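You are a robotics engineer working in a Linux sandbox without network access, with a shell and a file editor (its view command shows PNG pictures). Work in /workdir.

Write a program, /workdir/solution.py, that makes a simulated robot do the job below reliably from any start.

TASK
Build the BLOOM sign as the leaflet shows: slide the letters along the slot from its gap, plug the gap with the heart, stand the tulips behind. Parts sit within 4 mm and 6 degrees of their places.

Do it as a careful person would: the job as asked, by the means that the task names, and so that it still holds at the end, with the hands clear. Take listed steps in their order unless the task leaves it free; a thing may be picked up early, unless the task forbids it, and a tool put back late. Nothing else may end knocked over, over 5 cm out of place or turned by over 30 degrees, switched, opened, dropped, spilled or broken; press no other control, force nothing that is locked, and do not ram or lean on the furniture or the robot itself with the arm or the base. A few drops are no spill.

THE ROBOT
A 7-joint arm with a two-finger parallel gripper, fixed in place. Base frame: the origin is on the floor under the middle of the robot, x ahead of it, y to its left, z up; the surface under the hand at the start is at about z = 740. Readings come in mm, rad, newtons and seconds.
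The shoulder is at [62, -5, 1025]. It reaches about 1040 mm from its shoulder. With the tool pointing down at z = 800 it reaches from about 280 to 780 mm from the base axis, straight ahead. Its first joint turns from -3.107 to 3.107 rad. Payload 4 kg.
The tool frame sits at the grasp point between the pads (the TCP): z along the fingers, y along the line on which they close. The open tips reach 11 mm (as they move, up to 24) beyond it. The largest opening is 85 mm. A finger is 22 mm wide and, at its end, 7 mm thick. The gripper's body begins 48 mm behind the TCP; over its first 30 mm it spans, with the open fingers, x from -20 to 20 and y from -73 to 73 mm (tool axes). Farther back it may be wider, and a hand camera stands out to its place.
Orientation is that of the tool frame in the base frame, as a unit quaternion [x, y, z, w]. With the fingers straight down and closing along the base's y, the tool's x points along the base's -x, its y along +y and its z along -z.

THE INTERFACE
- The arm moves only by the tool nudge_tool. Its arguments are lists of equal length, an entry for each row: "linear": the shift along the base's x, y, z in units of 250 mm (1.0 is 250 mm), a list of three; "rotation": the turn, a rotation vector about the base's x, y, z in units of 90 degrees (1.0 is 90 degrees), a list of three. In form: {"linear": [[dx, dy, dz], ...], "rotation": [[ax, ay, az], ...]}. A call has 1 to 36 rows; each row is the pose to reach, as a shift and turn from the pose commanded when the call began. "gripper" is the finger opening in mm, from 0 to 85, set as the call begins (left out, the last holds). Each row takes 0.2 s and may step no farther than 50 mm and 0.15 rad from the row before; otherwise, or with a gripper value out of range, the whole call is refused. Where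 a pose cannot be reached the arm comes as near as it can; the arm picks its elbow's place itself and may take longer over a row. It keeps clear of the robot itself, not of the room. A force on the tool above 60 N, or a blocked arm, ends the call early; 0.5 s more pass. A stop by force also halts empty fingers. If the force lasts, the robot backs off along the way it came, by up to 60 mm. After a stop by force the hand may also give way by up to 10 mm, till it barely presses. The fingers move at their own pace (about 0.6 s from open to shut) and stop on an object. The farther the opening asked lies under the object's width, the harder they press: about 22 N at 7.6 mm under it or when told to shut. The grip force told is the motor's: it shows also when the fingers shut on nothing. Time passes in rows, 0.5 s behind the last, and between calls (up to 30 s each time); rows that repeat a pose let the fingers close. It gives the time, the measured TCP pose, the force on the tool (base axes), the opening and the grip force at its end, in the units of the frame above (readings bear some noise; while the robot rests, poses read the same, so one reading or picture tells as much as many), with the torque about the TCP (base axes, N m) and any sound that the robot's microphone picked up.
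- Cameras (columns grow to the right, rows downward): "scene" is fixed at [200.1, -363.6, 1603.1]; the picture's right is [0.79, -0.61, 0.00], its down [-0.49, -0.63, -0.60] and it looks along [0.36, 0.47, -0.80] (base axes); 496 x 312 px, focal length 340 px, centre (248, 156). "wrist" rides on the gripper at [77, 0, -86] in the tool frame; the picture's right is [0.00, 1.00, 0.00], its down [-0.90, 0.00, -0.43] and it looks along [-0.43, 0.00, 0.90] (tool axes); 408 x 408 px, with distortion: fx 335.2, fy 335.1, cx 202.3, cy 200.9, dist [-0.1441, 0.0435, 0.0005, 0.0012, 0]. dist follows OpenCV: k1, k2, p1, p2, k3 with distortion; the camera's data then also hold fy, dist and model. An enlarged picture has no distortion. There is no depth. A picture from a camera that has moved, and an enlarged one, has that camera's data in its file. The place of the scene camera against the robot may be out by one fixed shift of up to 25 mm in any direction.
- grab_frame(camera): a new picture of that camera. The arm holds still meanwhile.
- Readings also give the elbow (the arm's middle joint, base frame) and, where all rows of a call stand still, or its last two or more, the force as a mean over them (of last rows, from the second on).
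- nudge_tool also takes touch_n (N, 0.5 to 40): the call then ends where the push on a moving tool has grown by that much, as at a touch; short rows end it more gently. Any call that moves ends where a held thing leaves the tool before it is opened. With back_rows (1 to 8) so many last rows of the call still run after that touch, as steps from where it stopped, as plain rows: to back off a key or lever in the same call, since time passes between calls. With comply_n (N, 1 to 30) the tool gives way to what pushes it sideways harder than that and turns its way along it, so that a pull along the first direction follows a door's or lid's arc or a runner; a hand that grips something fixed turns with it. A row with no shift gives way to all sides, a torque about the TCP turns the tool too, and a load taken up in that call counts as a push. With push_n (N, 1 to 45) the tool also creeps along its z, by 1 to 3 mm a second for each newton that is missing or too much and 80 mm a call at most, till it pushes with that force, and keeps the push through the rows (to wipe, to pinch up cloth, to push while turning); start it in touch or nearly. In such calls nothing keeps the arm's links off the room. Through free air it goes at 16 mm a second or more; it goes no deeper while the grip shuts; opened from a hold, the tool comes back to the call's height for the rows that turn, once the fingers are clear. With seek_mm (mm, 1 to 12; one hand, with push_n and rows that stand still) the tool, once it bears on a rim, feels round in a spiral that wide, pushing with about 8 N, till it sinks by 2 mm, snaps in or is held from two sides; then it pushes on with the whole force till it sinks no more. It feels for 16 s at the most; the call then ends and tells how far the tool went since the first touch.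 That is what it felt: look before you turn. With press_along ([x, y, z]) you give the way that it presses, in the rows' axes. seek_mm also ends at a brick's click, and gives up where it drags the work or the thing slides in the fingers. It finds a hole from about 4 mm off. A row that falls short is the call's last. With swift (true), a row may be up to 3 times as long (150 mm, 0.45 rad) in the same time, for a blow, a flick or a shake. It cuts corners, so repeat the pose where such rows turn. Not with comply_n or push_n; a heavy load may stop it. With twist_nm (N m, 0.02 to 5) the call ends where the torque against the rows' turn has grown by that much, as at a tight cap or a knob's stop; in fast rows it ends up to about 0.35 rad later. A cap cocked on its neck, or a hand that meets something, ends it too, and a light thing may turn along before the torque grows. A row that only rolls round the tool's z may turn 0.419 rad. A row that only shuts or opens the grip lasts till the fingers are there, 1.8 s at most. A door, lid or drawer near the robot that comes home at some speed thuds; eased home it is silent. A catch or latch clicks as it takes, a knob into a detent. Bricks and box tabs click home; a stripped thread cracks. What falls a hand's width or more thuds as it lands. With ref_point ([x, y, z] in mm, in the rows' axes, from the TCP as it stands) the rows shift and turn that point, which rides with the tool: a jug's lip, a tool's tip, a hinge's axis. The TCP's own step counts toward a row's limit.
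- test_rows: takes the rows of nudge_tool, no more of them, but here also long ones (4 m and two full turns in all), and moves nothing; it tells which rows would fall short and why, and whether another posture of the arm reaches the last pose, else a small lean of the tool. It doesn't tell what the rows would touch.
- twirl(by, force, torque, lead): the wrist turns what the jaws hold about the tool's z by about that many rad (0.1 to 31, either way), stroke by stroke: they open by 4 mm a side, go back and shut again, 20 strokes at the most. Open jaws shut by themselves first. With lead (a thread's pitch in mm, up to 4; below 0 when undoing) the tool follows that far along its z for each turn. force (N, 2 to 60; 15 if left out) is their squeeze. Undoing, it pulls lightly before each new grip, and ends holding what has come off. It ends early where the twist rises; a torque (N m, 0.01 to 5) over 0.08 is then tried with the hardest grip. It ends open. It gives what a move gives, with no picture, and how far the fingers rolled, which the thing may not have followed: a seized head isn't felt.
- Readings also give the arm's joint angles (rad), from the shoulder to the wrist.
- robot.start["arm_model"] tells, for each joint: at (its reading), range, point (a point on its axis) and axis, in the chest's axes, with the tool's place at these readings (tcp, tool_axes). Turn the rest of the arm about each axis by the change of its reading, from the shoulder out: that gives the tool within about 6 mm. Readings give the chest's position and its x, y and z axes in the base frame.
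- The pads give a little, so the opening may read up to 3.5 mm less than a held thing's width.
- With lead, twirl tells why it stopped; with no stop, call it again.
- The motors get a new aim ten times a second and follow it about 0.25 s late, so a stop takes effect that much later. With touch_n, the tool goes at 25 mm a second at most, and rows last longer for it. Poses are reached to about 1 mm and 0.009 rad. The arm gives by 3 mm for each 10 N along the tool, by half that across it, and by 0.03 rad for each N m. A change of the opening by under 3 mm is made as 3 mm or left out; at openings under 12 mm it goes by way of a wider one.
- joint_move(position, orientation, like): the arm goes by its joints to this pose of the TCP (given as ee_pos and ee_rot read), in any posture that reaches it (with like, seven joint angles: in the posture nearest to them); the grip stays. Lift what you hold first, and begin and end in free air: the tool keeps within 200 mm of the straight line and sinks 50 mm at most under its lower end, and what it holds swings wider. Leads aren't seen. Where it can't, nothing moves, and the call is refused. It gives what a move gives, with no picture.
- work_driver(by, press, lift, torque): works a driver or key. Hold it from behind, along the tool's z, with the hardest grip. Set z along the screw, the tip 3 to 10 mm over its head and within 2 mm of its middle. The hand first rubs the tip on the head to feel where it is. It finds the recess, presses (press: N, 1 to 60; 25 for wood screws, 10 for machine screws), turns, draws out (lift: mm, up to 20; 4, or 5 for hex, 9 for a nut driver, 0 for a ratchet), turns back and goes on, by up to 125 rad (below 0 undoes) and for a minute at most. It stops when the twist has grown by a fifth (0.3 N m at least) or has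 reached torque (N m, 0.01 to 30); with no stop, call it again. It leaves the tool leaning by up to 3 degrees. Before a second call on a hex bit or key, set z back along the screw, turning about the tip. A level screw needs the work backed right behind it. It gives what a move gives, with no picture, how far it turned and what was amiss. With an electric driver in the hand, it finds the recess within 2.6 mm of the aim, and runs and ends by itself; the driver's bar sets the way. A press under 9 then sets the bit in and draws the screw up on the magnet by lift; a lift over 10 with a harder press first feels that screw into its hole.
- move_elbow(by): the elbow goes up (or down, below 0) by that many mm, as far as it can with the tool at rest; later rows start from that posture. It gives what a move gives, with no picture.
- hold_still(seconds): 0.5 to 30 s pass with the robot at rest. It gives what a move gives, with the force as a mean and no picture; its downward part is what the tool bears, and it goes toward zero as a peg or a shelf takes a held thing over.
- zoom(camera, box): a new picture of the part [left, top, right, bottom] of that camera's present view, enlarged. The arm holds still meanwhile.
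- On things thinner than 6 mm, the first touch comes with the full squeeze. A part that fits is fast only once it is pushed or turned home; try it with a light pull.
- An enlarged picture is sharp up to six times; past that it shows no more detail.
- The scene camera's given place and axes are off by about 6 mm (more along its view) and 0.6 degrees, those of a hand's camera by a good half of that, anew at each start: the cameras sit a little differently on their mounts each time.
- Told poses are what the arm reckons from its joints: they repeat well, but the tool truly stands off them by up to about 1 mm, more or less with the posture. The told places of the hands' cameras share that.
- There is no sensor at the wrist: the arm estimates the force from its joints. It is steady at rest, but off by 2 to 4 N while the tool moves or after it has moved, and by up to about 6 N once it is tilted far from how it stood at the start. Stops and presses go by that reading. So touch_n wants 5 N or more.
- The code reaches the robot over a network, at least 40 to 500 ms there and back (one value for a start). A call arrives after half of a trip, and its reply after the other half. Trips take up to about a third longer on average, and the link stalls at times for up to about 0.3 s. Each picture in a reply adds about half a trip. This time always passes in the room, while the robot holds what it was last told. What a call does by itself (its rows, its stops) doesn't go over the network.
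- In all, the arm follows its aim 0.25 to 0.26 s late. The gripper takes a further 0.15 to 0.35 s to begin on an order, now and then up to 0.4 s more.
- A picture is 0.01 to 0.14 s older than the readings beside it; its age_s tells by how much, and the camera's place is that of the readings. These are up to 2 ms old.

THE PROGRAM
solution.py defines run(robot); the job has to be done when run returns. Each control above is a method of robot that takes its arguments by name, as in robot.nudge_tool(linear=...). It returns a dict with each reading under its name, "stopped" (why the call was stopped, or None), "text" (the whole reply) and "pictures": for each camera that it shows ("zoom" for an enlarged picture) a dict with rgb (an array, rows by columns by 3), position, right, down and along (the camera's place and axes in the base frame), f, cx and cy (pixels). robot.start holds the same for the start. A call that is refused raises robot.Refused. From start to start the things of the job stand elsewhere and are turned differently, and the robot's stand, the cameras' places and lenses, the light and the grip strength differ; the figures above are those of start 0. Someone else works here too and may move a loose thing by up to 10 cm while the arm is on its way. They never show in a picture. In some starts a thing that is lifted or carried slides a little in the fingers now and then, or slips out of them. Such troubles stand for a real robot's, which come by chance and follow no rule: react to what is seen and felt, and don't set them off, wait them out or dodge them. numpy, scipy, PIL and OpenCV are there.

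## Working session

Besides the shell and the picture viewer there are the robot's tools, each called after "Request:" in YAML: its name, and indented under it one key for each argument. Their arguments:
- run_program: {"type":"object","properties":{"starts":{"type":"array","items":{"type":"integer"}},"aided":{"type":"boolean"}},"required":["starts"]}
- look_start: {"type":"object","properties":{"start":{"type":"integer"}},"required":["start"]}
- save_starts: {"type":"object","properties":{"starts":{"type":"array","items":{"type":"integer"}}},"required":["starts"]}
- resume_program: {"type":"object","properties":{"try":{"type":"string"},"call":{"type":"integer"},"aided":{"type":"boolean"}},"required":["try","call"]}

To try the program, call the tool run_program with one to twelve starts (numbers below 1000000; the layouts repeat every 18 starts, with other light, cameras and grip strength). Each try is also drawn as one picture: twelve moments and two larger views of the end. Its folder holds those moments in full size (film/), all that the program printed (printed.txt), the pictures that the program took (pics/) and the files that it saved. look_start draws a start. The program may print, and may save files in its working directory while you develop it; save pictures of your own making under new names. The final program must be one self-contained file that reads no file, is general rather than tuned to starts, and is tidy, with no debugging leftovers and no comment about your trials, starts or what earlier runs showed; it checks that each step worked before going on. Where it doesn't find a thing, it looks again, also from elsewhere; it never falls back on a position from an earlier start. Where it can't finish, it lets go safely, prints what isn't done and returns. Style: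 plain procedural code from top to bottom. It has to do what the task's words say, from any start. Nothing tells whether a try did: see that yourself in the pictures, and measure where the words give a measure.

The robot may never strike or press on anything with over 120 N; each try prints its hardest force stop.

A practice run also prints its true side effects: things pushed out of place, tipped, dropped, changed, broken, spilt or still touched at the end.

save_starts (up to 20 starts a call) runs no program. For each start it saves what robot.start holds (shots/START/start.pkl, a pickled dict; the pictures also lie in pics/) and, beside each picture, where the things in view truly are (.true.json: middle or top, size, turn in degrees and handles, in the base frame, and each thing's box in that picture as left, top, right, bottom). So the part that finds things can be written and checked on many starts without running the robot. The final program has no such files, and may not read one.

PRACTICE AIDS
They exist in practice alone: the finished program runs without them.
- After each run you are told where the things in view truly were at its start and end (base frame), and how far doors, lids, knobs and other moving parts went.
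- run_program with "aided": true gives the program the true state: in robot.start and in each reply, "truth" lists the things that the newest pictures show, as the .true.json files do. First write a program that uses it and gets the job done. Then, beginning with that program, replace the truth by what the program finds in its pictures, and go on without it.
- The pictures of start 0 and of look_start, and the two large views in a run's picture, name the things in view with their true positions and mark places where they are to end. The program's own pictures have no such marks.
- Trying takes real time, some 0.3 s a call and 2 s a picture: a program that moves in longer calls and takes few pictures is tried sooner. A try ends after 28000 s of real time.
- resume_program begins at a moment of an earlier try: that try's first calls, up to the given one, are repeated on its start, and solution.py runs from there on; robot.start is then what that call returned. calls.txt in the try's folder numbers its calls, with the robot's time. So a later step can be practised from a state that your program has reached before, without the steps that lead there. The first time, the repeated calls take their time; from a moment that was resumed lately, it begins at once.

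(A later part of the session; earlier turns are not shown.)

Request:
run_program:
  starts: [100,101,102,103,104,105,106,107,108,109,110,111]

```text
start 100: the program ran to its end; ended at 616 s after 309 calls; force stops 0; side effects: none; picture: runs/026_start100/film.png
truly, at the start (base frame, mm): sign letter b middle [592.0, -489.0, 782.0], turned 17.0 degrees; sign letter l middle [461.0, -224.0, 782.0], turned 103.0 degrees; sign letter o middle [696.0, 213.0, 781.0], turned -15.0 degrees; sign letter o middle [558.0, 171.0, 781.0], turned 163.0 degrees; sign letter m middle [702.0, -328.0, 782.0], turned -124.0 degrees; heart block middle [379.0, 110.0, 771.0], turned 78.0 degrees; red wooden tulip middle [698.0, -172.0, 818.0], turned -92.0 degrees; yellow wooden tulip middle [703.0, -32.0, 818.0], turned -92.0 degrees; purple wooden tulip middle [701.0, -102.0, 818.0], turned -92.0 degrees; slotted sign plinth middle [590.0, -60.0, 755.0], turned -90.0 degrees; drying block middle [699.0, -101.0, 755.0], turned -92.0 degrees
truly, at the end (base frame, mm): sign letter b middle [572.0, 85.0, 794.0], turned -90.0 degrees; sign letter l middle [572.0, 29.0, 794.0], turned -90.0 degrees; sign letter o middle [572.0, -27.0, 793.0], turned -90.0 degrees; sign letter o middle [572.0, -82.0, 793.0], turned -90.0 degrees; sign letter m middle [571.0, -138.0, 794.0], turned -90.0 degrees; heart block middle [571.0, -198.0, 783.0], turned -90.0 degrees; red wooden tulip middle [614.0, 55.0, 820.0], turned 55.0 degrees; yellow wooden tulip middle [614.0, -59.0, 820.0], turned 62.0 degrees; purple wooden tulip middle [613.0, -169.0, 820.0], turned 61.0 degrees; slotted sign plinth middle [590.0, -59.0, 755.0], turned -90.0 degrees; drying block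 middle [699.0, -101.0, 755.0], turned -92.0 degrees
Setback: the O has left the fingers
The sign is built.

start 101: the program ran to its end; ended at 647 s after 295 calls; force stops 0; side effects: none; picture: runs/026_start101/film.png
truly, at the start (base frame, mm): sign letter b middle [51.0, -653.0, 782.0], turned -161.0 degrees; sign letter l middle [129.0, -617.0, 782.0], turned -162.0 degrees; sign letter o middle [697.0, -150.0, 781.0], turned -98.0 degrees; sign letter o middle [590.0, -131.0, 781.0], turned -123.0 degrees; sign letter m middle [176.0, -688.0, 782.0], turned -169.0 degrees; heart block middle [285.0, -429.0, 771.0], turned -108.0 degrees; red wooden tulip middle [411.0, -596.0, 818.0], turned -135.0 degrees; yellow wooden tulip middle [537.0, -463.0, 751.0], turned 43.0 degrees; purple wooden tulip middle [460.0, -547.0, 818.0], turned -135.0 degrees
truly, at the end (base frame, mm): sign letter b middle [465.0, -344.0, 794.0], turned -135.0 degrees; sign letter l middle [425.0, -384.0, 794.0], turned -135.0 degrees; sign letter o middle [346.0, -463.0, 793.0], turned 45.0 degrees; sign letter o middle [386.0, -423.0, 793.0], turned 45.0 degrees; sign letter m middle [307.0, -502.0, 794.0], turned -135.0 degrees; heart block middle [264.0, -544.0, 783.0], turned 45.0 degrees; red wooden tulip middle [473.0, -395.0, 820.0], turned -60.0 degrees; yellow wooden tulip middle [391.0, -473.0, 820.0], turned 142.0 degrees; purple wooden tulip middle [312.0, -557.0, 820.0], turned 178.0 degrees; slotted sign plinth middle [375.0, -459.0, 755.0], turned -135.0 degrees; drying block middle [460.0, -544.0, 755.0], turned -135.0 degrees
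The sign is built.

start 102: the program ran to its end; ended at 713 s after 288 calls; force stops 0; side effects: none; picture: runs/026_start102/film.png
truly, at the start (base frame, mm): sign letter b middle [512.0, -610.0, 782.0], turned 10.0 degrees; sign letter l middle [555.0, -407.0, 782.0], turned -89.0 degrees; sign letter o middle [631.0, 253.0, 781.0], turned -170.0 degrees; sign letter o middle [489.0, 176.0, 781.0], turned 66.0 degrees; sign letter m middle [666.0, -367.0, 782.0], turned -19.0 degrees; heart block middle [625.0, 160.0, 771.0], turned -26.0 degrees; red wooden tulip middle [753.0, -267.0, 751.0], turned -139.0 degrees; yellow wooden tulip middle [722.0, -36.0, 818.0], turned -79.0 degrees; purple wooden tulip middle [735.0, -105.0, 818.0], turned -79.0 degrees; slotted sign plinth middle [590.0, -110.0, 755.0], turned -90.0 degrees
truly, at the end (base frame, mm): sign letter b middle [572.0, 35.0, 794.0], turned -90.0 degrees; sign letter l middle [572.0, -21.0, 794.0], turned -90.0 degrees; sign letter o middle [572.0, -132.0, 793.0], turned 90.0 degrees; sign letter o middle [572.0, -77.0, 793.0], turned -90.0 degrees; sign letter m middle [571.0, -188.0, 794.0], turned -90.0 degrees; heart block middle [571.0, -248.0, 783.0], turned -90.0 degrees; red wooden tulip middle [613.0, 3.0, 820.0], turned -177.0 degrees; yellow wooden tulip middle [613.0, -107.0, 820.0], turned 59.0 degrees; purple wooden tulip middle [613.0, -219.0, 820.0], turned 68.0 degrees; slotted sign plinth middle [590.0, -109.0, 755.0], turned -90.0 degrees; drying block middle [734.0, -104.0, 755.0], turned -79.0 degrees
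The sign is built.

start 103: the program ran to its end; ended at 1031 s after 432 calls; force stops 0; side effects: none; picture: runs/026_start103/film.png
truly, at the start (base frame, mm): sign letter b middle [642.0, -310.0, 782.0], turned 84.0 degrees; sign letter l middle [506.0, -270.0, 782.0], turned -68.0 degrees; sign letter o middle [604.0, 365.0, 781.0], turned -80.0 degrees; sign letter o middle [465.0, 226.0, 781.0], turned -122.0 degrees; sign letter m middle [662.0, -215.0, 782.0], turned 125.0 degrees; heart block middle [679.0, 405.0, 771.0], turned 111.0 degrees; red wooden tulip middle [694.0, -102.0, 751.0], turned 25.0 degrees; yellow wooden tulip middle [680.0, 135.0, 818.0], turned -83.0 degrees; purple wooden tulip middle [689.0, 65.0, 818.0], turned -83.0 degrees; slotted sign plinth middle [590.0, 40.0, 755.0], turned -90.0 degrees
truly, at the end (base frame, mm): sign letter b middle [572.0, 185.0, 794.0], turned -90.0 degrees; sign letter l middle [572.0, 129.0, 794.0], turned -90.0 degrees; sign letter o middle [572.0, 73.0, 793.0], turned -90.0 degrees; sign letter o middle [572.0, 18.0, 793.0], turned 90.0 degrees; sign letter m middle [572.0, -38.0, 794.0], turned -90.0 degrees; heart block middle [572.0, -100.0, 783.0], turned -90.0 degrees; red wooden tulip middle [616.0, 151.0, 820.0], turned -152.0 degrees; yellow wooden tulip middle [614.0, 41.0, 820.0], turned 50.0 degrees; purple wooden tulip middle [614.0, -71.0, 820.0], turned 56.0 degrees; slotted sign plinth middle [590.0, 41.0, 755.0], turned -90.0 degrees; drying block middle [687.0, 66.0, 755.0], turned -83.0 degrees
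Setback: the red has left the fingers
Setback: the red has left the fingers
Setback: the red does not stand at its place
The sign is built.

start 104: the program ran to its end; ended at 702 s after 269 calls; force stops 0; side effects: none; picture: runs/026_start104/film.png
truly, at the start (base frame, mm): sign letter b middle [680.0, -468.0, 782.0], turned 84.0 degrees; sign letter l middle [604.0, -380.0, 782.0], turned 77.0 degrees; sign letter o middle [565.0, 301.0, 781.0], turned 109.0 degrees; sign letter o middle [426.0, 81.0, 781.0], turned -82.0 degrees; sign letter m middle [663.0, -344.0, 782.0], turned -102.0 degrees; heart block middle [655.0, 312.0, 771.0], turned 36.0 degrees; red wooden tulip middle [731.0, -104.0, 751.0], turned -41.0 degrees; yellow wooden tulip middle [765.0, 95.0, 818.0], turned -105.0 degrees; purple wooden tulip middle [747.0, 28.0, 818.0], turned -105.0 degrees
truly, at the end (base frame, mm): sign letter b middle [572.0, 85.0, 794.0], turned -90.0 degrees; sign letter l middle [572.0, 29.0, 794.0], turned -90.0 degrees; sign letter o middle [572.0, -82.0, 793.0], turned -90.0 degrees; sign letter o middle [573.0, -27.0, 793.0], turned -90.0 degrees; sign letter m middle [573.0, -138.0, 794.0], turned -90.0 degrees; heart block middle [572.0, -200.0, 783.0], turned -90.0 degrees; red wooden tulip middle [615.0, 53.0, 820.0], turned 175.0 degrees; yellow wooden tulip middle [614.0, -59.0, 820.0], turned 42.0 degrees; purple wooden tulip middle [614.0, -172.0, 820.0], turned 44.0 degrees; slotted sign plinth middle [590.0, -59.0, 755.0], turned -90.0 degrees; drying block middle [745.0, 29.0, 755.0], turned -105.0 degrees
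The sign is built.

start 105: the program ran to its end; ended at 769 s after 324 calls; force stops 0; side effects: none; picture: runs/026_start105/film.png
truly, at the start (base frame, mm): sign letter b middle [550.0, -457.0, 782.0], turned -137.0 degrees; sign letter l middle [570.0, -363.0, 782.0], turned -55.0 degrees; sign letter o middle [630.0, 246.0, 781.0], turned -110.0 degrees; sign letter o middle [489.0, 165.0, 781.0], turned 39.0 degrees; sign letter m middle [707.0, -373.0, 782.0], turned 140.0 degrees; heart block middle [725.0, 102.0, 771.0], turned 174.0 degrees; red wooden tulip middle [700.0, -191.0, 751.0], turned 63.0 degrees; yellow wooden tulip middle [672.0, 35.0, 751.0], turned -17.0 degrees; purple wooden tulip middle [712.0, -61.0, 818.0], turned -90.0 degrees
truly, at the end (base frame, mm): sign letter b middle [572.0, 85.0, 794.0], turned -90.0 degrees; sign letter l middle [572.0, 29.0, 794.0], turned -90.0 degrees; sign letter o middle [572.0, -82.0, 793.0], turned 90.0 degrees; sign letter o middle [571.0, -27.0, 793.0], turned -90.0 degrees; sign letter m middle [572.0, -138.0, 794.0], turned -90.0 degrees; heart block middle [571.0, -200.0, 783.0], turned 90.0 degrees; red wooden tulip middle [614.0, 52.0, 820.0], turned -172.0 degrees; yellow wooden tulip middle [614.0, -58.0, 820.0], turned 128.0 degrees; purple wooden tulip middle [614.0, -171.0, 820.0], turned 46.0 degrees; slotted sign plinth middle [590.0, -59.0, 755.0], turned -90.0 degrees; drying block middle [710.0, -60.0, 755.0], turned -90.0 degrees
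Setback: the yellow has been moved
The sign is built.

start 106: the program ran to its end; ended at 824 s after 309 calls; force stops 0; side effects: none; picture: runs/026_start106/film.png
truly, at the start (base frame, mm): sign letter b middle [466.0, -266.0, 782.0], turned -100.0 degrees; sign letter l middle [473.0, -65.0, 782.0], turned -120.0 degrees; sign letter o middle [495.0, 480.0, 781.0], turned 92.0 degrees; sign letter o middle [550.0, 377.0, 781.0], turned 29.0 degrees; sign letter m middle [782.0, -121.0, 782.0], turned -104.0 degrees; heart block middle [657.0, 415.0, 771.0], turned 75.0 degrees; red wooden tulip middle [703.0, 3.0, 751.0], turned -135.0 degrees; yellow wooden tulip middle [697.0, 258.0, 751.0], turned 124.0 degrees; purple wooden tulip middle [712.0, 139.0, 818.0], turned -90.0 degrees
truly, at the end (base frame, mm): sign letter b middle [572.0, 285.0, 794.0], turned -90.0 degrees; sign letter l middle [572.0, 229.0, 794.0], turned -90.0 degrees; sign letter o middle [572.0, 173.0, 793.0], turned -90.0 degrees; sign letter o middle [572.0, 118.0, 793.0], turned -90.0 degrees; sign letter m middle [572.0, 62.0, 794.0], turned -90.0 degrees; heart block middle [572.0, 0.0, 783.0], turned 90.0 degrees; red wooden tulip middle [614.0, 253.0, 820.0], turned 180.0 degrees; yellow wooden tulip middle [614.0, 141.0, 820.0], turned 34.0 degrees; purple wooden tulip middle [614.0, 32.0, 820.0], turned 41.0 degrees; slotted sign plinth middle [590.0, 141.0, 755.0], turned -90.0 degrees; drying block middle [710.0, 140.0, 755.0], turned -90.0 degrees
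The sign is built.

start 107: the program ran to its end; ended at 610 s after 275 calls; force stops 0; side effects: none; picture: runs/026_start107/film.png
truly, at the start (base frame, mm): sign letter b middle [53.0, -648.0, 782.0], turned -160.0 degrees; sign letter l middle [140.0, -575.0, 782.0], turned -106.0 degrees; sign letter o middle [731.0, -49.0, 781.0], turned 63.0 degrees; sign letter o middle [579.0, -124.0, 781.0], turned -133.0 degrees; sign letter m middle [240.0, -677.0, 782.0], turned -124.0 degrees; heart block middle [679.0, -266.0, 771.0], turned -23.0 degrees; red wooden tulip middle [453.0, -563.0, 818.0], turned -133.0 degrees; yellow wooden tulip middle [549.0, -461.0, 818.0], turned -133.0 degrees; purple wooden tulip middle [501.0, -512.0, 818.0], turned -133.0 degrees; slotted sign plinth middle [410.0, -424.0, 755.0], turned -135.0 degrees; drying block middle [500.0, -510.0, 755.0], turned -133.0 degrees
truly, at the end (base frame, mm): sign letter b middle [500.0, -309.0, 794.0], turned -135.0 degrees; sign letter l middle [461.0, -349.0, 794.0], turned -135.0 degrees; sign letter o middle [382.0, -428.0, 793.0], turned -135.0 degrees; sign letter o middle [421.0, -388.0, 793.0], turned 45.0 degrees; sign letter m middle [342.0, -466.0, 794.0], turned -135.0 degrees; heart block middle [299.0, -510.0, 783.0], turned -135.0 degrees; red wooden tulip middle [508.0, -359.0, 820.0], turned 20.0 degrees; yellow wooden tulip middle [428.0, -438.0, 820.0], turned 12.0 degrees; purple wooden tulip middle [350.0, -518.0, 820.0], turned 17.0 degrees; slotted sign plinth middle [411.0, -423.0, 755.0], turned -135.0 degrees; drying block middle [500.0, -510.0, 755.0], turned -133.0 degrees
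The sign is built.

start 108: the program ran to its end; ended at 928 s after 383 calls; force stops 0; side effects: none; picture: runs/026_start108/film.png
truly, at the start (base frame, mm): sign letter b middle [619.0, -272.0, 782.0], turned -118.0 degrees; sign letter l middle [533.0, -235.0, 782.0], turned 83.0 degrees; sign letter o middle [549.0, 403.0, 781.0], turned 142.0 degrees; sign letter o middle [436.0, 275.0, 781.0], turned -98.0 degrees; sign letter m middle [688.0, -226.0, 782.0], turned -96.0 degrees; heart block middle [795.0, 19.0, 771.0], turned 23.0 degrees; red wooden tulip middle [708.0, -82.0, 751.0], turned 91.0 degrees; yellow wooden tulip middle [719.0, 168.0, 751.0], turned -90.0 degrees; purple wooden tulip middle [711.0, 52.0, 818.0], turned -90.0 degrees; slotted sign plinth middle [590.0, 40.0, 755.0], turned -90.0 degrees
truly, at the end (base frame, mm): sign letter b middle [572.0, 185.0, 794.0], turned -90.0 degrees; sign letter l middle [572.0, 129.0, 794.0], turned -90.0 degrees; sign letter o middle [572.0, 73.0, 793.0], turned -90.0 degrees; sign letter o middle [571.0, 18.0, 793.0], turned 90.0 degrees; sign letter m middle [571.0, -38.0, 794.0], turned -90.0 degrees; heart block middle [571.0, -100.0, 783.0], turned -90.0 degrees; red wooden tulip middle [614.0, 153.0, 820.0], turned 129.0 degrees; yellow wooden tulip middle [613.0, 41.0, 820.0], turned -180.0 degrees; purple wooden tulip middle [613.0, -71.0, 820.0], turned 51.0 degrees; slotted sign plinth middle [590.0, 41.0, 755.0], turned -90.0 degrees; drying block middle [709.0, 53.0, 755.0], turned -90.0 degrees
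Setback: the O has left the fingers
Setback: the red has left the fingers
The sign is built.

start 109: the program ran to its end; ended at 729 s after 306 calls; force stops 0; side effects: none; picture: runs/026_start109/film.png
truly, at the start (base frame, mm): sign letter b middle [90.0, -606.0, 782.0], turned -128.0 degrees; sign letter l middle [119.0, -667.0, 782.0], turned -161.0 degrees; sign letter o middle [623.0, -332.0, 781.0], turned -106.0 degrees; sign letter o middle [486.0, -301.0, 781.0], turned 34.0 degrees; sign letter m middle [190.0, -744.0, 782.0], turned -164.0 degrees; heart block middle [554.0, -177.0, 771.0], turned 90.0 degrees; red wooden tulip middle [375.0, -631.0, 818.0], turned -135.0 degrees; yellow wooden tulip middle [557.0, -454.0, 756.0], turned 48.0 degrees; purple wooden tulip middle [514.0, -487.0, 751.0], turned -105.0 degrees; slotted sign plinth middle [340.0, -495.0, 755.0], turned -135.0 degrees; drying block middle [424.0, -580.0, 755.0], turned -135.0 degrees
truly, at the end (base frame, mm): sign letter b middle [428.0, -379.0, 794.0], turned -135.0 degrees; sign letter l middle [389.0, -419.0, 794.0], turned -135.0 degrees; sign letter o middle [310.0, -498.0, 793.0], turned 45.0 degrees; sign letter o middle [349.0, -458.0, 793.0], turned -135.0 degrees; sign letter m middle [270.0, -537.0, 794.0], turned -135.0 degrees; heart block middle [228.0, -579.0, 783.0], turned -135.0 degrees; red wooden tulip middle [436.0, -432.0, 820.0], turned 16.0 degrees; yellow wooden tulip middle [359.0, -512.0, 820.0], turned -45.0 degrees; purple wooden tulip middle [277.0, -591.0, 820.0], turned -16.0 degrees; slotted sign plinth middle [339.0, -494.0, 755.0], turned -135.0 degrees; drying block middle [425.0, -580.0, 755.0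], turned -135.0 degrees
The sign is built.

start 110: the program ran to its end; ended at 714 s after 289 calls; force stops 0; side effects: none; picture: runs/026_start110/film.png
truly, at the start (base frame, mm): sign letter b middle [748.0, -298.0, 782.0], turned -50.0 degrees; sign letter l middle [533.0, -237.0, 782.0], turned 26.0 degrees; sign letter o middle [655.0, 344.0, 781.0], turned 118.0 degrees; sign letter o middle [463.0, 360.0, 781.0], turned -101.0 degrees; sign letter m middle [691.0, -205.0, 782.0], turned 105.0 degrees; heart block middle [605.0, 440.0, 771.0], turned -26.0 degrees; red wooden tulip middle [690.0, -94.0, 751.0], turned 48.0 degrees; yellow wooden tulip middle [712.0, 109.0, 818.0], turned -90.0 degrees; purple wooden tulip middle [712.0, 39.0, 818.0], turned -90.0 degrees; slotted sign plinth middle [590.0, 40.0, 755.0], turned -90.0 degrees; drying block middle [710.0, 40.0, 755.0], turned -90.0 degrees
truly, at the end (base frame, mm): sign letter b middle [572.0, 185.0, 794.0], turned -90.0 degrees; sign letter l middle [572.0, 129.0, 794.0], turned -90.0 degrees; sign letter o middle [571.0, 18.0, 793.0], turned -90.0 degrees; sign letter o middle [572.0, 73.0, 793.0], turned 90.0 degrees; sign letter m middle [572.0, -38.0, 794.0], turned -90.0 degrees; heart block middle [571.0, -98.0, 783.0], turned 90.0 degrees; red wooden tulip middle [614.0, 152.0, 820.0], turned -170.0 degrees; yellow wooden tulip middle [614.0, 41.0, 820.0], turned 48.0 degrees; purple wooden tulip middle [614.0, -68.0, 820.0], turned 42.0 degrees; slotted sign plinth middle [590.0, 41.0, 755.0], turned -90.0 degrees; drying block middle [710.0, 40.0, 755.0], turned -90.0 degrees
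The sign is built.

start 111: the program ran to its end; ended at 1170 s after 454 calls; force stops 0; side effects: none; picture: runs/026_start111/film.png
truly, at the start (base frame, mm): sign letter b middle [267.0, -685.0, 782.0], turned 66.0 degrees; sign letter l middle [194.0, -479.0, 782.0], turned 41.0 degrees; sign letter o middle [676.0, -90.0, 781.0], turned -125.0 degrees; sign letter o middle [514.0, -191.0, 781.0], turned -52.0 degrees; sign letter m middle [428.0, -682.0, 782.0], turned -131.0 degrees; heart block middle [661.0, -251.0, 771.0], turned 119.0 degrees; red wooden tulip middle [417.0, -576.0, 818.0], turned -128.0 degrees; yellow wooden tulip middle [361.0, -249.0, 751.0], turned 73.0 degrees; purple wooden tulip middle [460.0, -521.0, 818.0], turned -128.0 degrees
truly, at the end (base frame, mm): sign letter b middle [500.0, -309.0, 794.0], turned -135.0 degrees; sign letter l middle [460.0, -348.0, 794.0], turned -135.0 degrees; sign letter o middle [382.0, -428.0, 793.0], turned 45.0 degrees; sign letter o middle [421.0, -388.0, 793.0], turned 45.0 degrees; sign letter m middle [342.0, -467.0, 794.0], turned -135.0 degrees; heart block middle [298.0, -510.0, 783.0], turned 45.0 degrees; red wooden tulip middle [507.0, -362.0, 820.0], turned -63.0 degrees; yellow wooden tulip middle [429.0, -441.0, 820.0], turned 110.0 degrees; purple wooden tulip middle [349.0, -520.0, 820.0], turned 13.0 degrees; slotted sign plinth middle [411.0, -424.0, 755.0], turned -135.0 degrees; drying block middle [459.0, -518.0, 755.0], turned -128.0 degrees
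Setback: the B has left the fingers
Setback: the B has been moved
Setback: the B has been moved
Setback: the B has left the fingers
The sign is built.
```

```bash
cd /workdir; cmp solution.py keep/v25_clean.py && echo same; wc solution.py; ls runs | tail -15; ls runs/026_start111
```

```text
same
 1675  9820 77572 solution.py
025_start68
025_start69
025_start70
026_start100
026_start101
026_start102
026_start103
026_start104
026_start105
026_start106
026_start107
026_start108
026_start109
026_start110
026_start111
calls.txt
film
film.png
pics
printed.txt
solution.py
```

View /workdir/runs/026_start111/film.png

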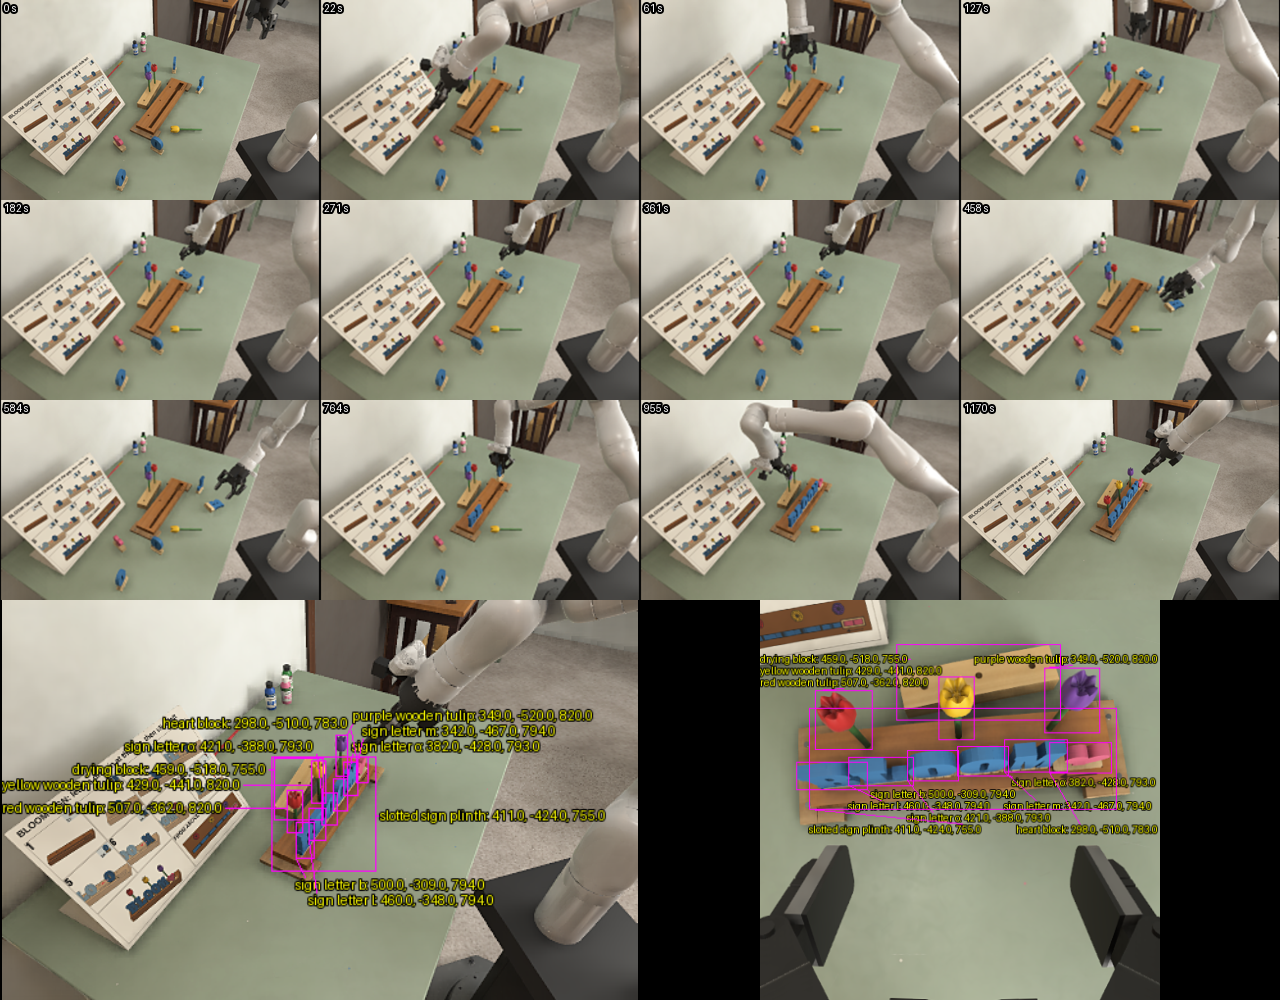

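Request:
run_program:
  starts: [112,113,114,115,116,117]

```text
start 112: the program ran to its end; ended at 677 s after 287 calls; force stops 0; side effects: none; picture: runs/027_start112/film.png
truly, at the start (base frame, mm): sign letter b middle [678.0, -301.0, 782.0], turned 10.0 degrees; sign letter l middle [435.0, -84.0, 782.0], turned -8.0 degrees; sign letter o middle [619.0, 490.0, 781.0], turned 133.0 degrees; sign letter o middle [644.0, 410.0, 781.0], turned -123.0 degrees; sign letter m middle [735.0, -163.0, 782.0], turned -92.0 degrees; heart block middle [521.0, 621.0, 771.0], turned 65.0 degrees; red wooden tulip middle [702.0, -31.0, 751.0], turned 137.0 degrees; yellow wooden tulip middle [705.0, 245.0, 818.0], turned -97.0 degrees; purple wooden tulip middle [697.0, 175.0, 818.0], turned -97.0 degrees; slotted sign plinth middle [590.0, 140.0, 755.0], turned -90.0 degrees
truly, at the end (base frame, mm): sign letter b middle [572.0, 285.0, 794.0], turned -90.0 degrees; sign letter l middle [571.0, 229.0, 794.0], turned -90.0 degrees; sign letter o middle [571.0, 118.0, 793.0], turned -90.0 degrees; sign letter o middle [572.0, 173.0, 793.0], turned -90.0 degrees; sign letter m middle [571.0, 62.0, 794.0], turned -90.0 degrees; heart block middle [571.0, 2.0, 783.0], turned -90.0 degrees; red wooden tulip middle [614.0, 253.0, 820.0], turned -170.0 degrees; yellow wooden tulip middle [614.0, 141.0, 820.0], turned 43.0 degrees; purple wooden tulip middle [615.0, 30.0, 820.0], turned 68.0 degrees; slotted sign plinth middle [590.0, 141.0, 755.0], turned -90.0 degrees; drying block middle [696.0, 176.0, 755.0], turned -97.0 degrees
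The sign is built.

start 113: the program ran to its end; ended at 706 s after 293 calls; force stops 0; side effects: none; picture: runs/027_start113/film.png
truly, at the start (base frame, mm): sign letter b middle [686.0, -263.0, 782.0], turned -159.0 degrees; sign letter l middle [457.0, -143.0, 782.0], turned -123.0 degrees; sign letter o middle [536.0, 515.0, 781.0], turned 78.0 degrees; sign letter o middle [531.0, 381.0, 781.0], turned -148.0 degrees; sign letter m middle [754.0, -52.0, 782.0], turned -125.0 degrees; heart block middle [708.0, 432.0, 771.0], turned -78.0 degrees; red wooden tulip middle [744.0, 33.0, 818.0], turned -87.0 degrees; yellow wooden tulip middle [731.0, 232.0, 751.0], turned 106.0 degrees; purple wooden tulip middle [741.0, 103.0, 818.0], turned -87.0 degrees; slotted sign plinth middle [590.0, 140.0, 755.0], turned -90.0 degrees
truly, at the end (base frame, mm): sign letter b middle [572.0, 285.0, 794.0], turned -90.0 degrees; sign letter l middle [572.0, 229.0, 794.0], turned -90.0 degrees; sign letter o middle [571.0, 118.0, 793.0], turned 90.0 degrees; sign letter o middle [572.0, 173.0, 793.0], turned 90.0 degrees; sign letter m middle [571.0, 62.0, 794.0], turned -90.0 degrees; heart block middle [571.0, 2.0, 783.0], turned 90.0 degrees; red wooden tulip middle [612.0, 255.0, 820.0], turned 61.0 degrees; yellow wooden tulip middle [613.0, 140.0, 820.0], turned -178.0 degrees; purple wooden tulip middle [613.0, 29.0, 820.0], turned 35.0 degrees; slotted sign plinth middle [590.0, 141.0, 755.0], turned -90.0 degrees; drying block middle [738.0, 104.0, 755.0], turned -87.0 degrees
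The sign is built.

start 114: the program ran to its end; ended at 779 s after 346 calls; force stops 0; side effects: none; picture: runs/027_start114/film.png
truly, at the start (base frame, mm): sign letter b middle [121.0, -558.0, 782.0], turned 58.0 degrees; sign letter l middle [82.0, -647.0, 782.0], turned -154.0 degrees; sign letter o middle [695.0, -296.0, 781.0], turned -174.0 degrees; sign letter o middle [471.0, -266.0, 781.0], turned -124.0 degrees; sign letter m middle [203.0, -779.0, 782.0], turned 30.0 degrees; heart block middle [560.0, -454.0, 771.0], turned -162.0 degrees; red wooden tulip middle [306.0, -730.0, 751.0], turned -167.0 degrees; yellow wooden tulip middle [458.0, -531.0, 818.0], turned -139.0 degrees; purple wooden tulip middle [405.0, -577.0, 818.0], turned -139.0 degrees
truly, at the end (base frame, mm): sign letter b middle [429.0, -380.0, 794.0], turned -135.0 degrees; sign letter l middle [391.0, -420.0, 794.0], turned -135.0 degrees; sign letter o middle [312.0, -499.0, 793.0], turned -135.0 degrees; sign letter o middle [351.0, -459.0, 793.0], turned -135.0 degrees; sign letter m middle [272.0, -538.0, 794.0], turned -135.0 degrees; heart block middle [229.0, -581.0, 783.0], turned 45.0 degrees; red wooden tulip middle [437.0, -433.0, 820.0], turned -112.0 degrees; yellow wooden tulip middle [357.0, -512.0, 820.0], turned 11.0 degrees; purple wooden tulip middle [277.0, -593.0, 820.0], turned -175.0 degrees; slotted sign plinth middle [341.0, -495.0, 755.0], turned -135.0 degrees; drying block middle [405.0, -575.0, 755.0], turned -139.0 degrees
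Setback: the O sticks in the slot
Setback: the red has left the fingers
The sign is built.

start 115: the program ran to its end; ended at 656 s after 286 calls; force stops 0; side effects: none; picture: runs/027_start115/film.png
truly, at the start (base frame, mm): sign letter b middle [665.0, -313.0, 782.0], turned -147.0 degrees; sign letter l middle [473.0, -132.0, 782.0], turned 82.0 degrees; sign letter o middle [620.0, 423.0, 781.0], turned -90.0 degrees; sign letter o middle [510.0, 357.0, 781.0], turned -40.0 degrees; sign letter m middle [730.0, -280.0, 782.0], turned 93.0 degrees; heart block middle [508.0, 24.0, 771.0], turned 87.0 degrees; red wooden tulip middle [783.0, -159.0, 751.0], turned -39.0 degrees; yellow wooden tulip middle [719.0, 65.0, 751.0], turned 83.0 degrees; purple wooden tulip middle [738.0, -47.0, 818.0], turned -79.0 degrees
truly, at the end (base frame, mm): sign letter b middle [572.0, 185.0, 794.0], turned -90.0 degrees; sign letter l middle [572.0, 129.0, 794.0], turned -90.0 degrees; sign letter o middle [572.0, 18.0, 793.0], turned -90.0 degrees; sign letter o middle [572.0, 73.0, 793.0], turned 90.0 degrees; sign letter m middle [572.0, -38.0, 794.0], turned -90.0 degrees; heart block middle [571.0, -98.0, 783.0], turned -90.0 degrees; red wooden tulip middle [614.0, 153.0, 820.0], turned 177.0 degrees; yellow wooden tulip middle [615.0, 43.0, 820.0], turned -176.0 degrees; purple wooden tulip middle [614.0, -71.0, 820.0], turned 62.0 degrees; slotted sign plinth middle [590.0, 41.0, 755.0], turned -90.0 degrees; drying block middle [736.0, -46.0, 755.0], turned -79.0 degrees
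The sign is built.

start 116: the program ran to its end; ended at 1238 s after 474 calls; force stops 0; side effects: none; picture: runs/027_start116/film.png
truly, at the start (base frame, mm): sign letter b middle [633.0, -350.0, 782.0], turned -31.0 degrees; sign letter l middle [507.0, -218.0, 782.0], turned -67.0 degrees; sign letter o middle [508.0, 367.0, 781.0], turned -39.0 degrees; sign letter o middle [481.0, 256.0, 781.0], turned 76.0 degrees; sign letter m middle [661.0, -272.0, 782.0], turned -63.0 degrees; heart block middle [608.0, 429.0, 771.0], turned -22.0 degrees; red wooden tulip middle [723.0, -130.0, 751.0], turned -124.0 degrees; yellow wooden tulip middle [694.0, 88.0, 818.0], turned -84.0 degrees; purple wooden tulip middle [701.0, 19.0, 818.0], turned -84.0 degrees
truly, at the end (base frame, mm): sign letter b middle [571.0, 185.0, 794.0], turned -90.0 degrees; sign letter l middle [571.0, 129.0, 794.0], turned -90.0 degrees; sign letter o middle [571.0, 73.0, 793.0], turned 90.0 degrees; sign letter o middle [570.0, 18.0, 793.0], turned 90.0 degrees; sign letter m middle [571.0, -38.0, 794.0], turned -90.0 degrees; heart block middle [630.0, 494.0, 750.0], turned -11.0 degrees; sign leaflet middle [843.0, 392.0, 873.0], turned -102.0 degrees; slotted sign plinth middle [589.0, 41.0, 755.0], turned -90.0 degrees; drying block middle [699.0, 19.0, 755.0], turned -84.0 degrees
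Setback: the heart has left the fingers
Setback: the heart has been moved
Setback: the heart has been moved
Setback: the heart has been moved
Setback: the heart has been moved
Setback: the heart has been moved
Setback: the heart has been moved
Setback: the heart has been moved
Setback: the heart has been moved
Setback: the heart has been moved
Not done: heart, red, yellow, purple

start 117: the program ran to its end; ended at 750 s after 312 calls; force stops 0; side effects: none; picture: runs/027_start117/film.png
truly, at the start (base frame, mm): sign letter b middle [490.0, -467.0, 782.0], turned 129.0 degrees; sign letter l middle [504.0, -300.0, 782.0], turned 155.0 degrees; sign letter o middle [483.0, 243.0, 781.0], turned -137.0 degrees; sign letter o middle [590.0, 268.0, 781.0], turned 127.0 degrees; sign letter m middle [726.0, -296.0, 782.0], turned -71.0 degrees; heart block middle [672.0, 221.0, 771.0], turned -153.0 degrees; red wooden tulip middle [710.0, -200.0, 756.0], turned 103.0 degrees; yellow wooden tulip middle [711.0, 64.0, 751.0], turned -69.0 degrees; purple wooden tulip middle [712.0, -61.0, 818.0], turned -90.0 degrees; slotted sign plinth middle [590.0, -60.0, 755.0], turned -90.0 degrees; drying block middle [710.0, -60.0, 755.0], turned -90.0 degrees
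truly, at the end (base frame, mm): sign letter b middle [573.0, 85.0, 794.0], turned -90.0 degrees; sign letter l middle [572.0, 29.0, 794.0], turned -90.0 degrees; sign letter o middle [572.0, -27.0, 793.0], turned 90.0 degrees; sign letter o middle [571.0, -82.0, 793.0], turned -90.0 degrees; sign letter m middle [572.0, -138.0, 794.0], turned -90.0 degrees; heart block middle [571.0, -200.0, 783.0], turned 90.0 degrees; red wooden tulip middle [614.0, 53.0, 820.0], turned -169.0 degrees; yellow wooden tulip middle [613.0, -61.0, 820.0], turned -141.0 degrees; purple wooden tulip middle [614.0, -171.0, 820.0], turned 45.0 degrees; slotted sign plinth middle [590.0, -59.0, 755.0], turned -90.0 degrees; drying block middle [710.0, -60.0, 755.0], turned -90.0 degrees
The sign is built.
```

View /workdir/runs/027_start116/film.png

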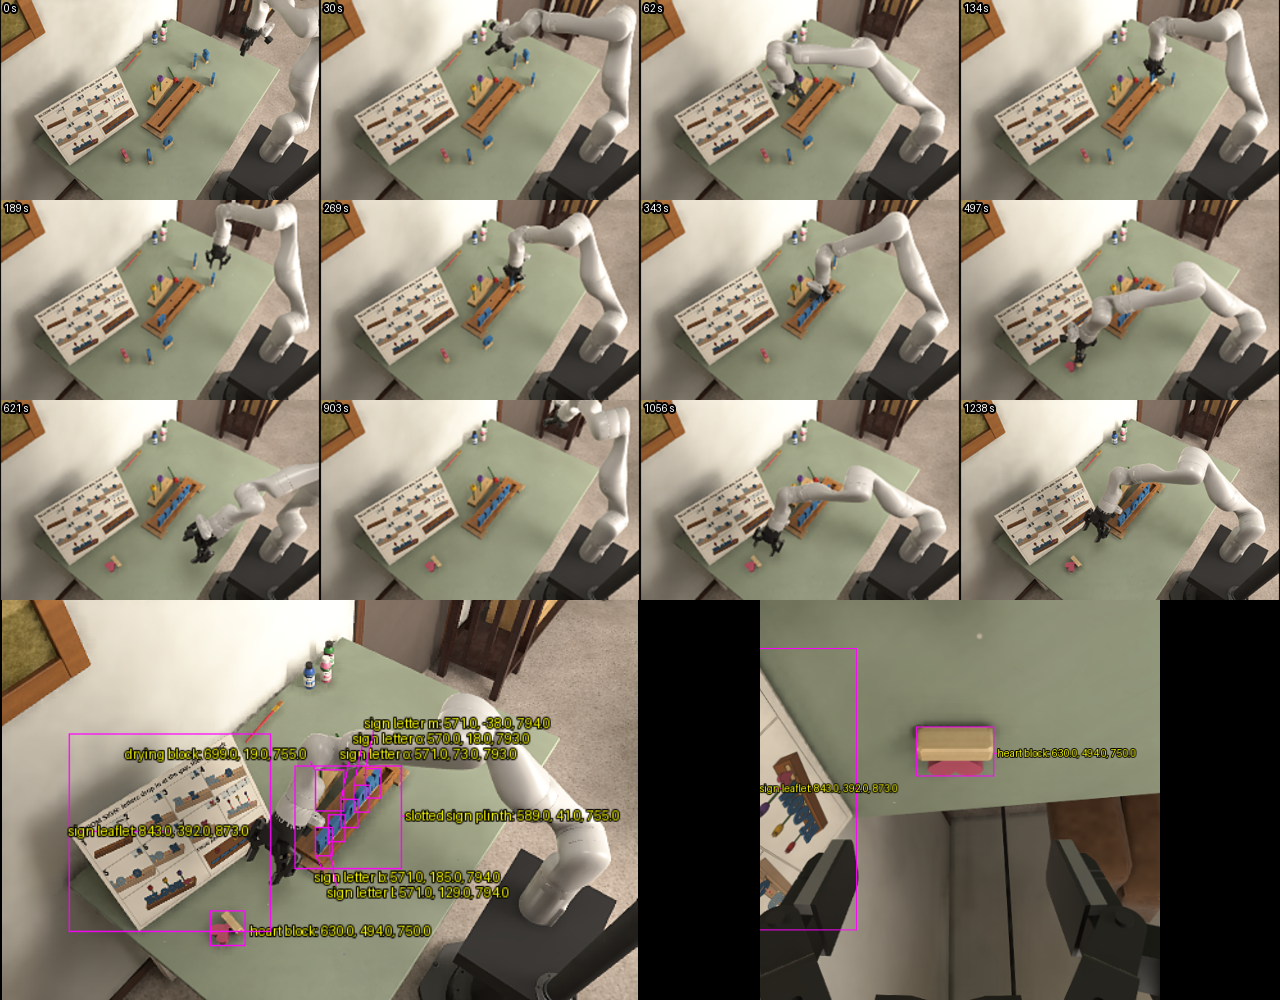

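```bash
cd /workdir; cat runs/027_start116/printed.txt; ls runs/027_start116/pics | grep png | tail -150 | tr '\n' ' '; echo; ls; ls src; cat mk.sh
```

```text
Setback: the heart has left the fingers
Setback: the heart has been moved
Setback: the heart has been moved
Setback: the heart has been moved
Setback: the heart has been moved
Setback: the heart has been moved
Setback: the heart has been moved
Setback: the heart has been moved
Setback: the heart has been moved
Setback: the heart has been moved
Not done: heart, red, yellow, purple
078_wrist.png 081_zoom.png 083_zoom.png 086_wrist.png 094_wrist.png 110_wrist.png 112_zoom.png 115_zoom.png 117_wrist.png 126_wrist.png 145_wrist.png 147_zoom.png 150_zoom.png 152_wrist.png 160_wrist.png 172_wrist.png 174_zoom.png 176_zoom.png 179_wrist.png 186_wrist.png 205_wrist.png 208_zoom.png 210_zoom.png 212_wrist.png 222_wrist.png 224_wrist.png 226_wrist.png 228_wrist.png 230_wrist.png 232_wrist.png 234_wrist.png 237_wrist.png 239_wrist.png 241_wrist.png 243_wrist.png 246_zoom.png 248_zoom.png 251_wrist.png 257_wrist.png 259_wrist.png 261_wrist.png 263_wrist.png 265_wrist.png 267_wrist.png 269_wrist.png 271_wrist.png 274_wrist.png 276_wrist.png 278_wrist.png 281_zoom.png 283_zoom.png 286_wrist.png 292_wrist.png 294_wrist.png 296_wrist.png 298_wrist.png 300_wrist.png 302_wrist.png 304_wrist.png 306_wrist.png 308_wrist.png 310_wrist.png 312_wrist.png 315_zoom.png 317_zoom.png 320_wrist.png 325_wrist.png 327_wrist.png 330_wrist.png 332_wrist.png 334_wrist.png 336_wrist.png 338_wrist.png 340_wrist.png 342_wrist.png 344_wrist.png 346_wrist.png 349_zoom.png 351_zoom.png 354_wrist.png 359_wrist.png 361_wrist.png 363_wrist.png 365_wrist.png 368_wrist.png 370_wrist.png 372_wrist.png 374_wrist.png 376_wrist.png 378_wrist.png 380_wrist.png 383_zoom.png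 385_zoom.png 388_wrist.png 393_wrist.png 395_wrist.png 397_wrist.png 399_wrist.png 401_wrist.png 404_wrist.png 406_wrist.png 408_wrist.png 410_wrist.png 412_wrist.png 414_wrist.png 416_zoom.png 419_zoom.png 422_wrist.png 427_wrist.png 429_wrist.png 431_wrist.png 433_wrist.png 435_wrist.png 437_wrist.png 439_wrist.png 441_wrist.png 443_wrist.png 446_wrist.png 448_wrist.png 450_zoom.png 452_zoom.png 456_wrist.png 461_wrist.png 463_wrist.png 465_wrist.png 467_wrist.png 469_wrist.png 471_wrist.png 473_wrist.png 475_wrist.png 477_wrist.png 479_wrist.png 481_wrist.png 484_zoom.png 486_zoom.png 489_wrist.png 494_wrist.png 496_wrist.png 498_wrist.png 500_wrist.png 502_wrist.png 504_wrist.png 506_wrist.png 508_wrist.png 510_wrist.png 512_wrist.png 514_wrist.png 517_zoom.png 519_zoom.png 522_wrist.png 
__pycache__
cal.py
dev.py
ed.py
hooks.py
keep
lib0.py
logtail.py
mk.sh
mkres.py
mkres2.py
mm.py
mont.py
pics
pk.py
rec1.py
rect.py
rp.py
runs
shots
solution.py
src
start0
t1.py
t10.py
t11.py
t12.py
t13.py
t14.py
t15.py
t16.py
t17.py
t18.py
t19.py
t2.py
t20.py
t21.py
t22.py
t23.py
t24.py
t25.py
t26.py
t27.py
t28.py
t29.py
t3.py
t30.py
t31.py
t32.py
t33.py
t34.py
t35.py
t36.py
t37.py
t38.py
t39.py
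t4.py
t40.py
t41.py
t42.py
t43.py
t44.py
t45.py
t46.py
t47.py
t48.py
t49.py
t5.py
t50.py
t51.py
t52.py
t6.py
t7.py
t8.py
t9.py
tst1.py
v
x7.npy
10_head.py
15_shapes.py
20_arm.py
30_cam.py
40_fit.py
50_survey.py
60_plan.py
70_act.py
80_run.py
cat src/*.py hooks.py logtail.py > solution.py && python -m py_compile solution.py && python -m pyflakes solution.py 2>/dev/null | head
```

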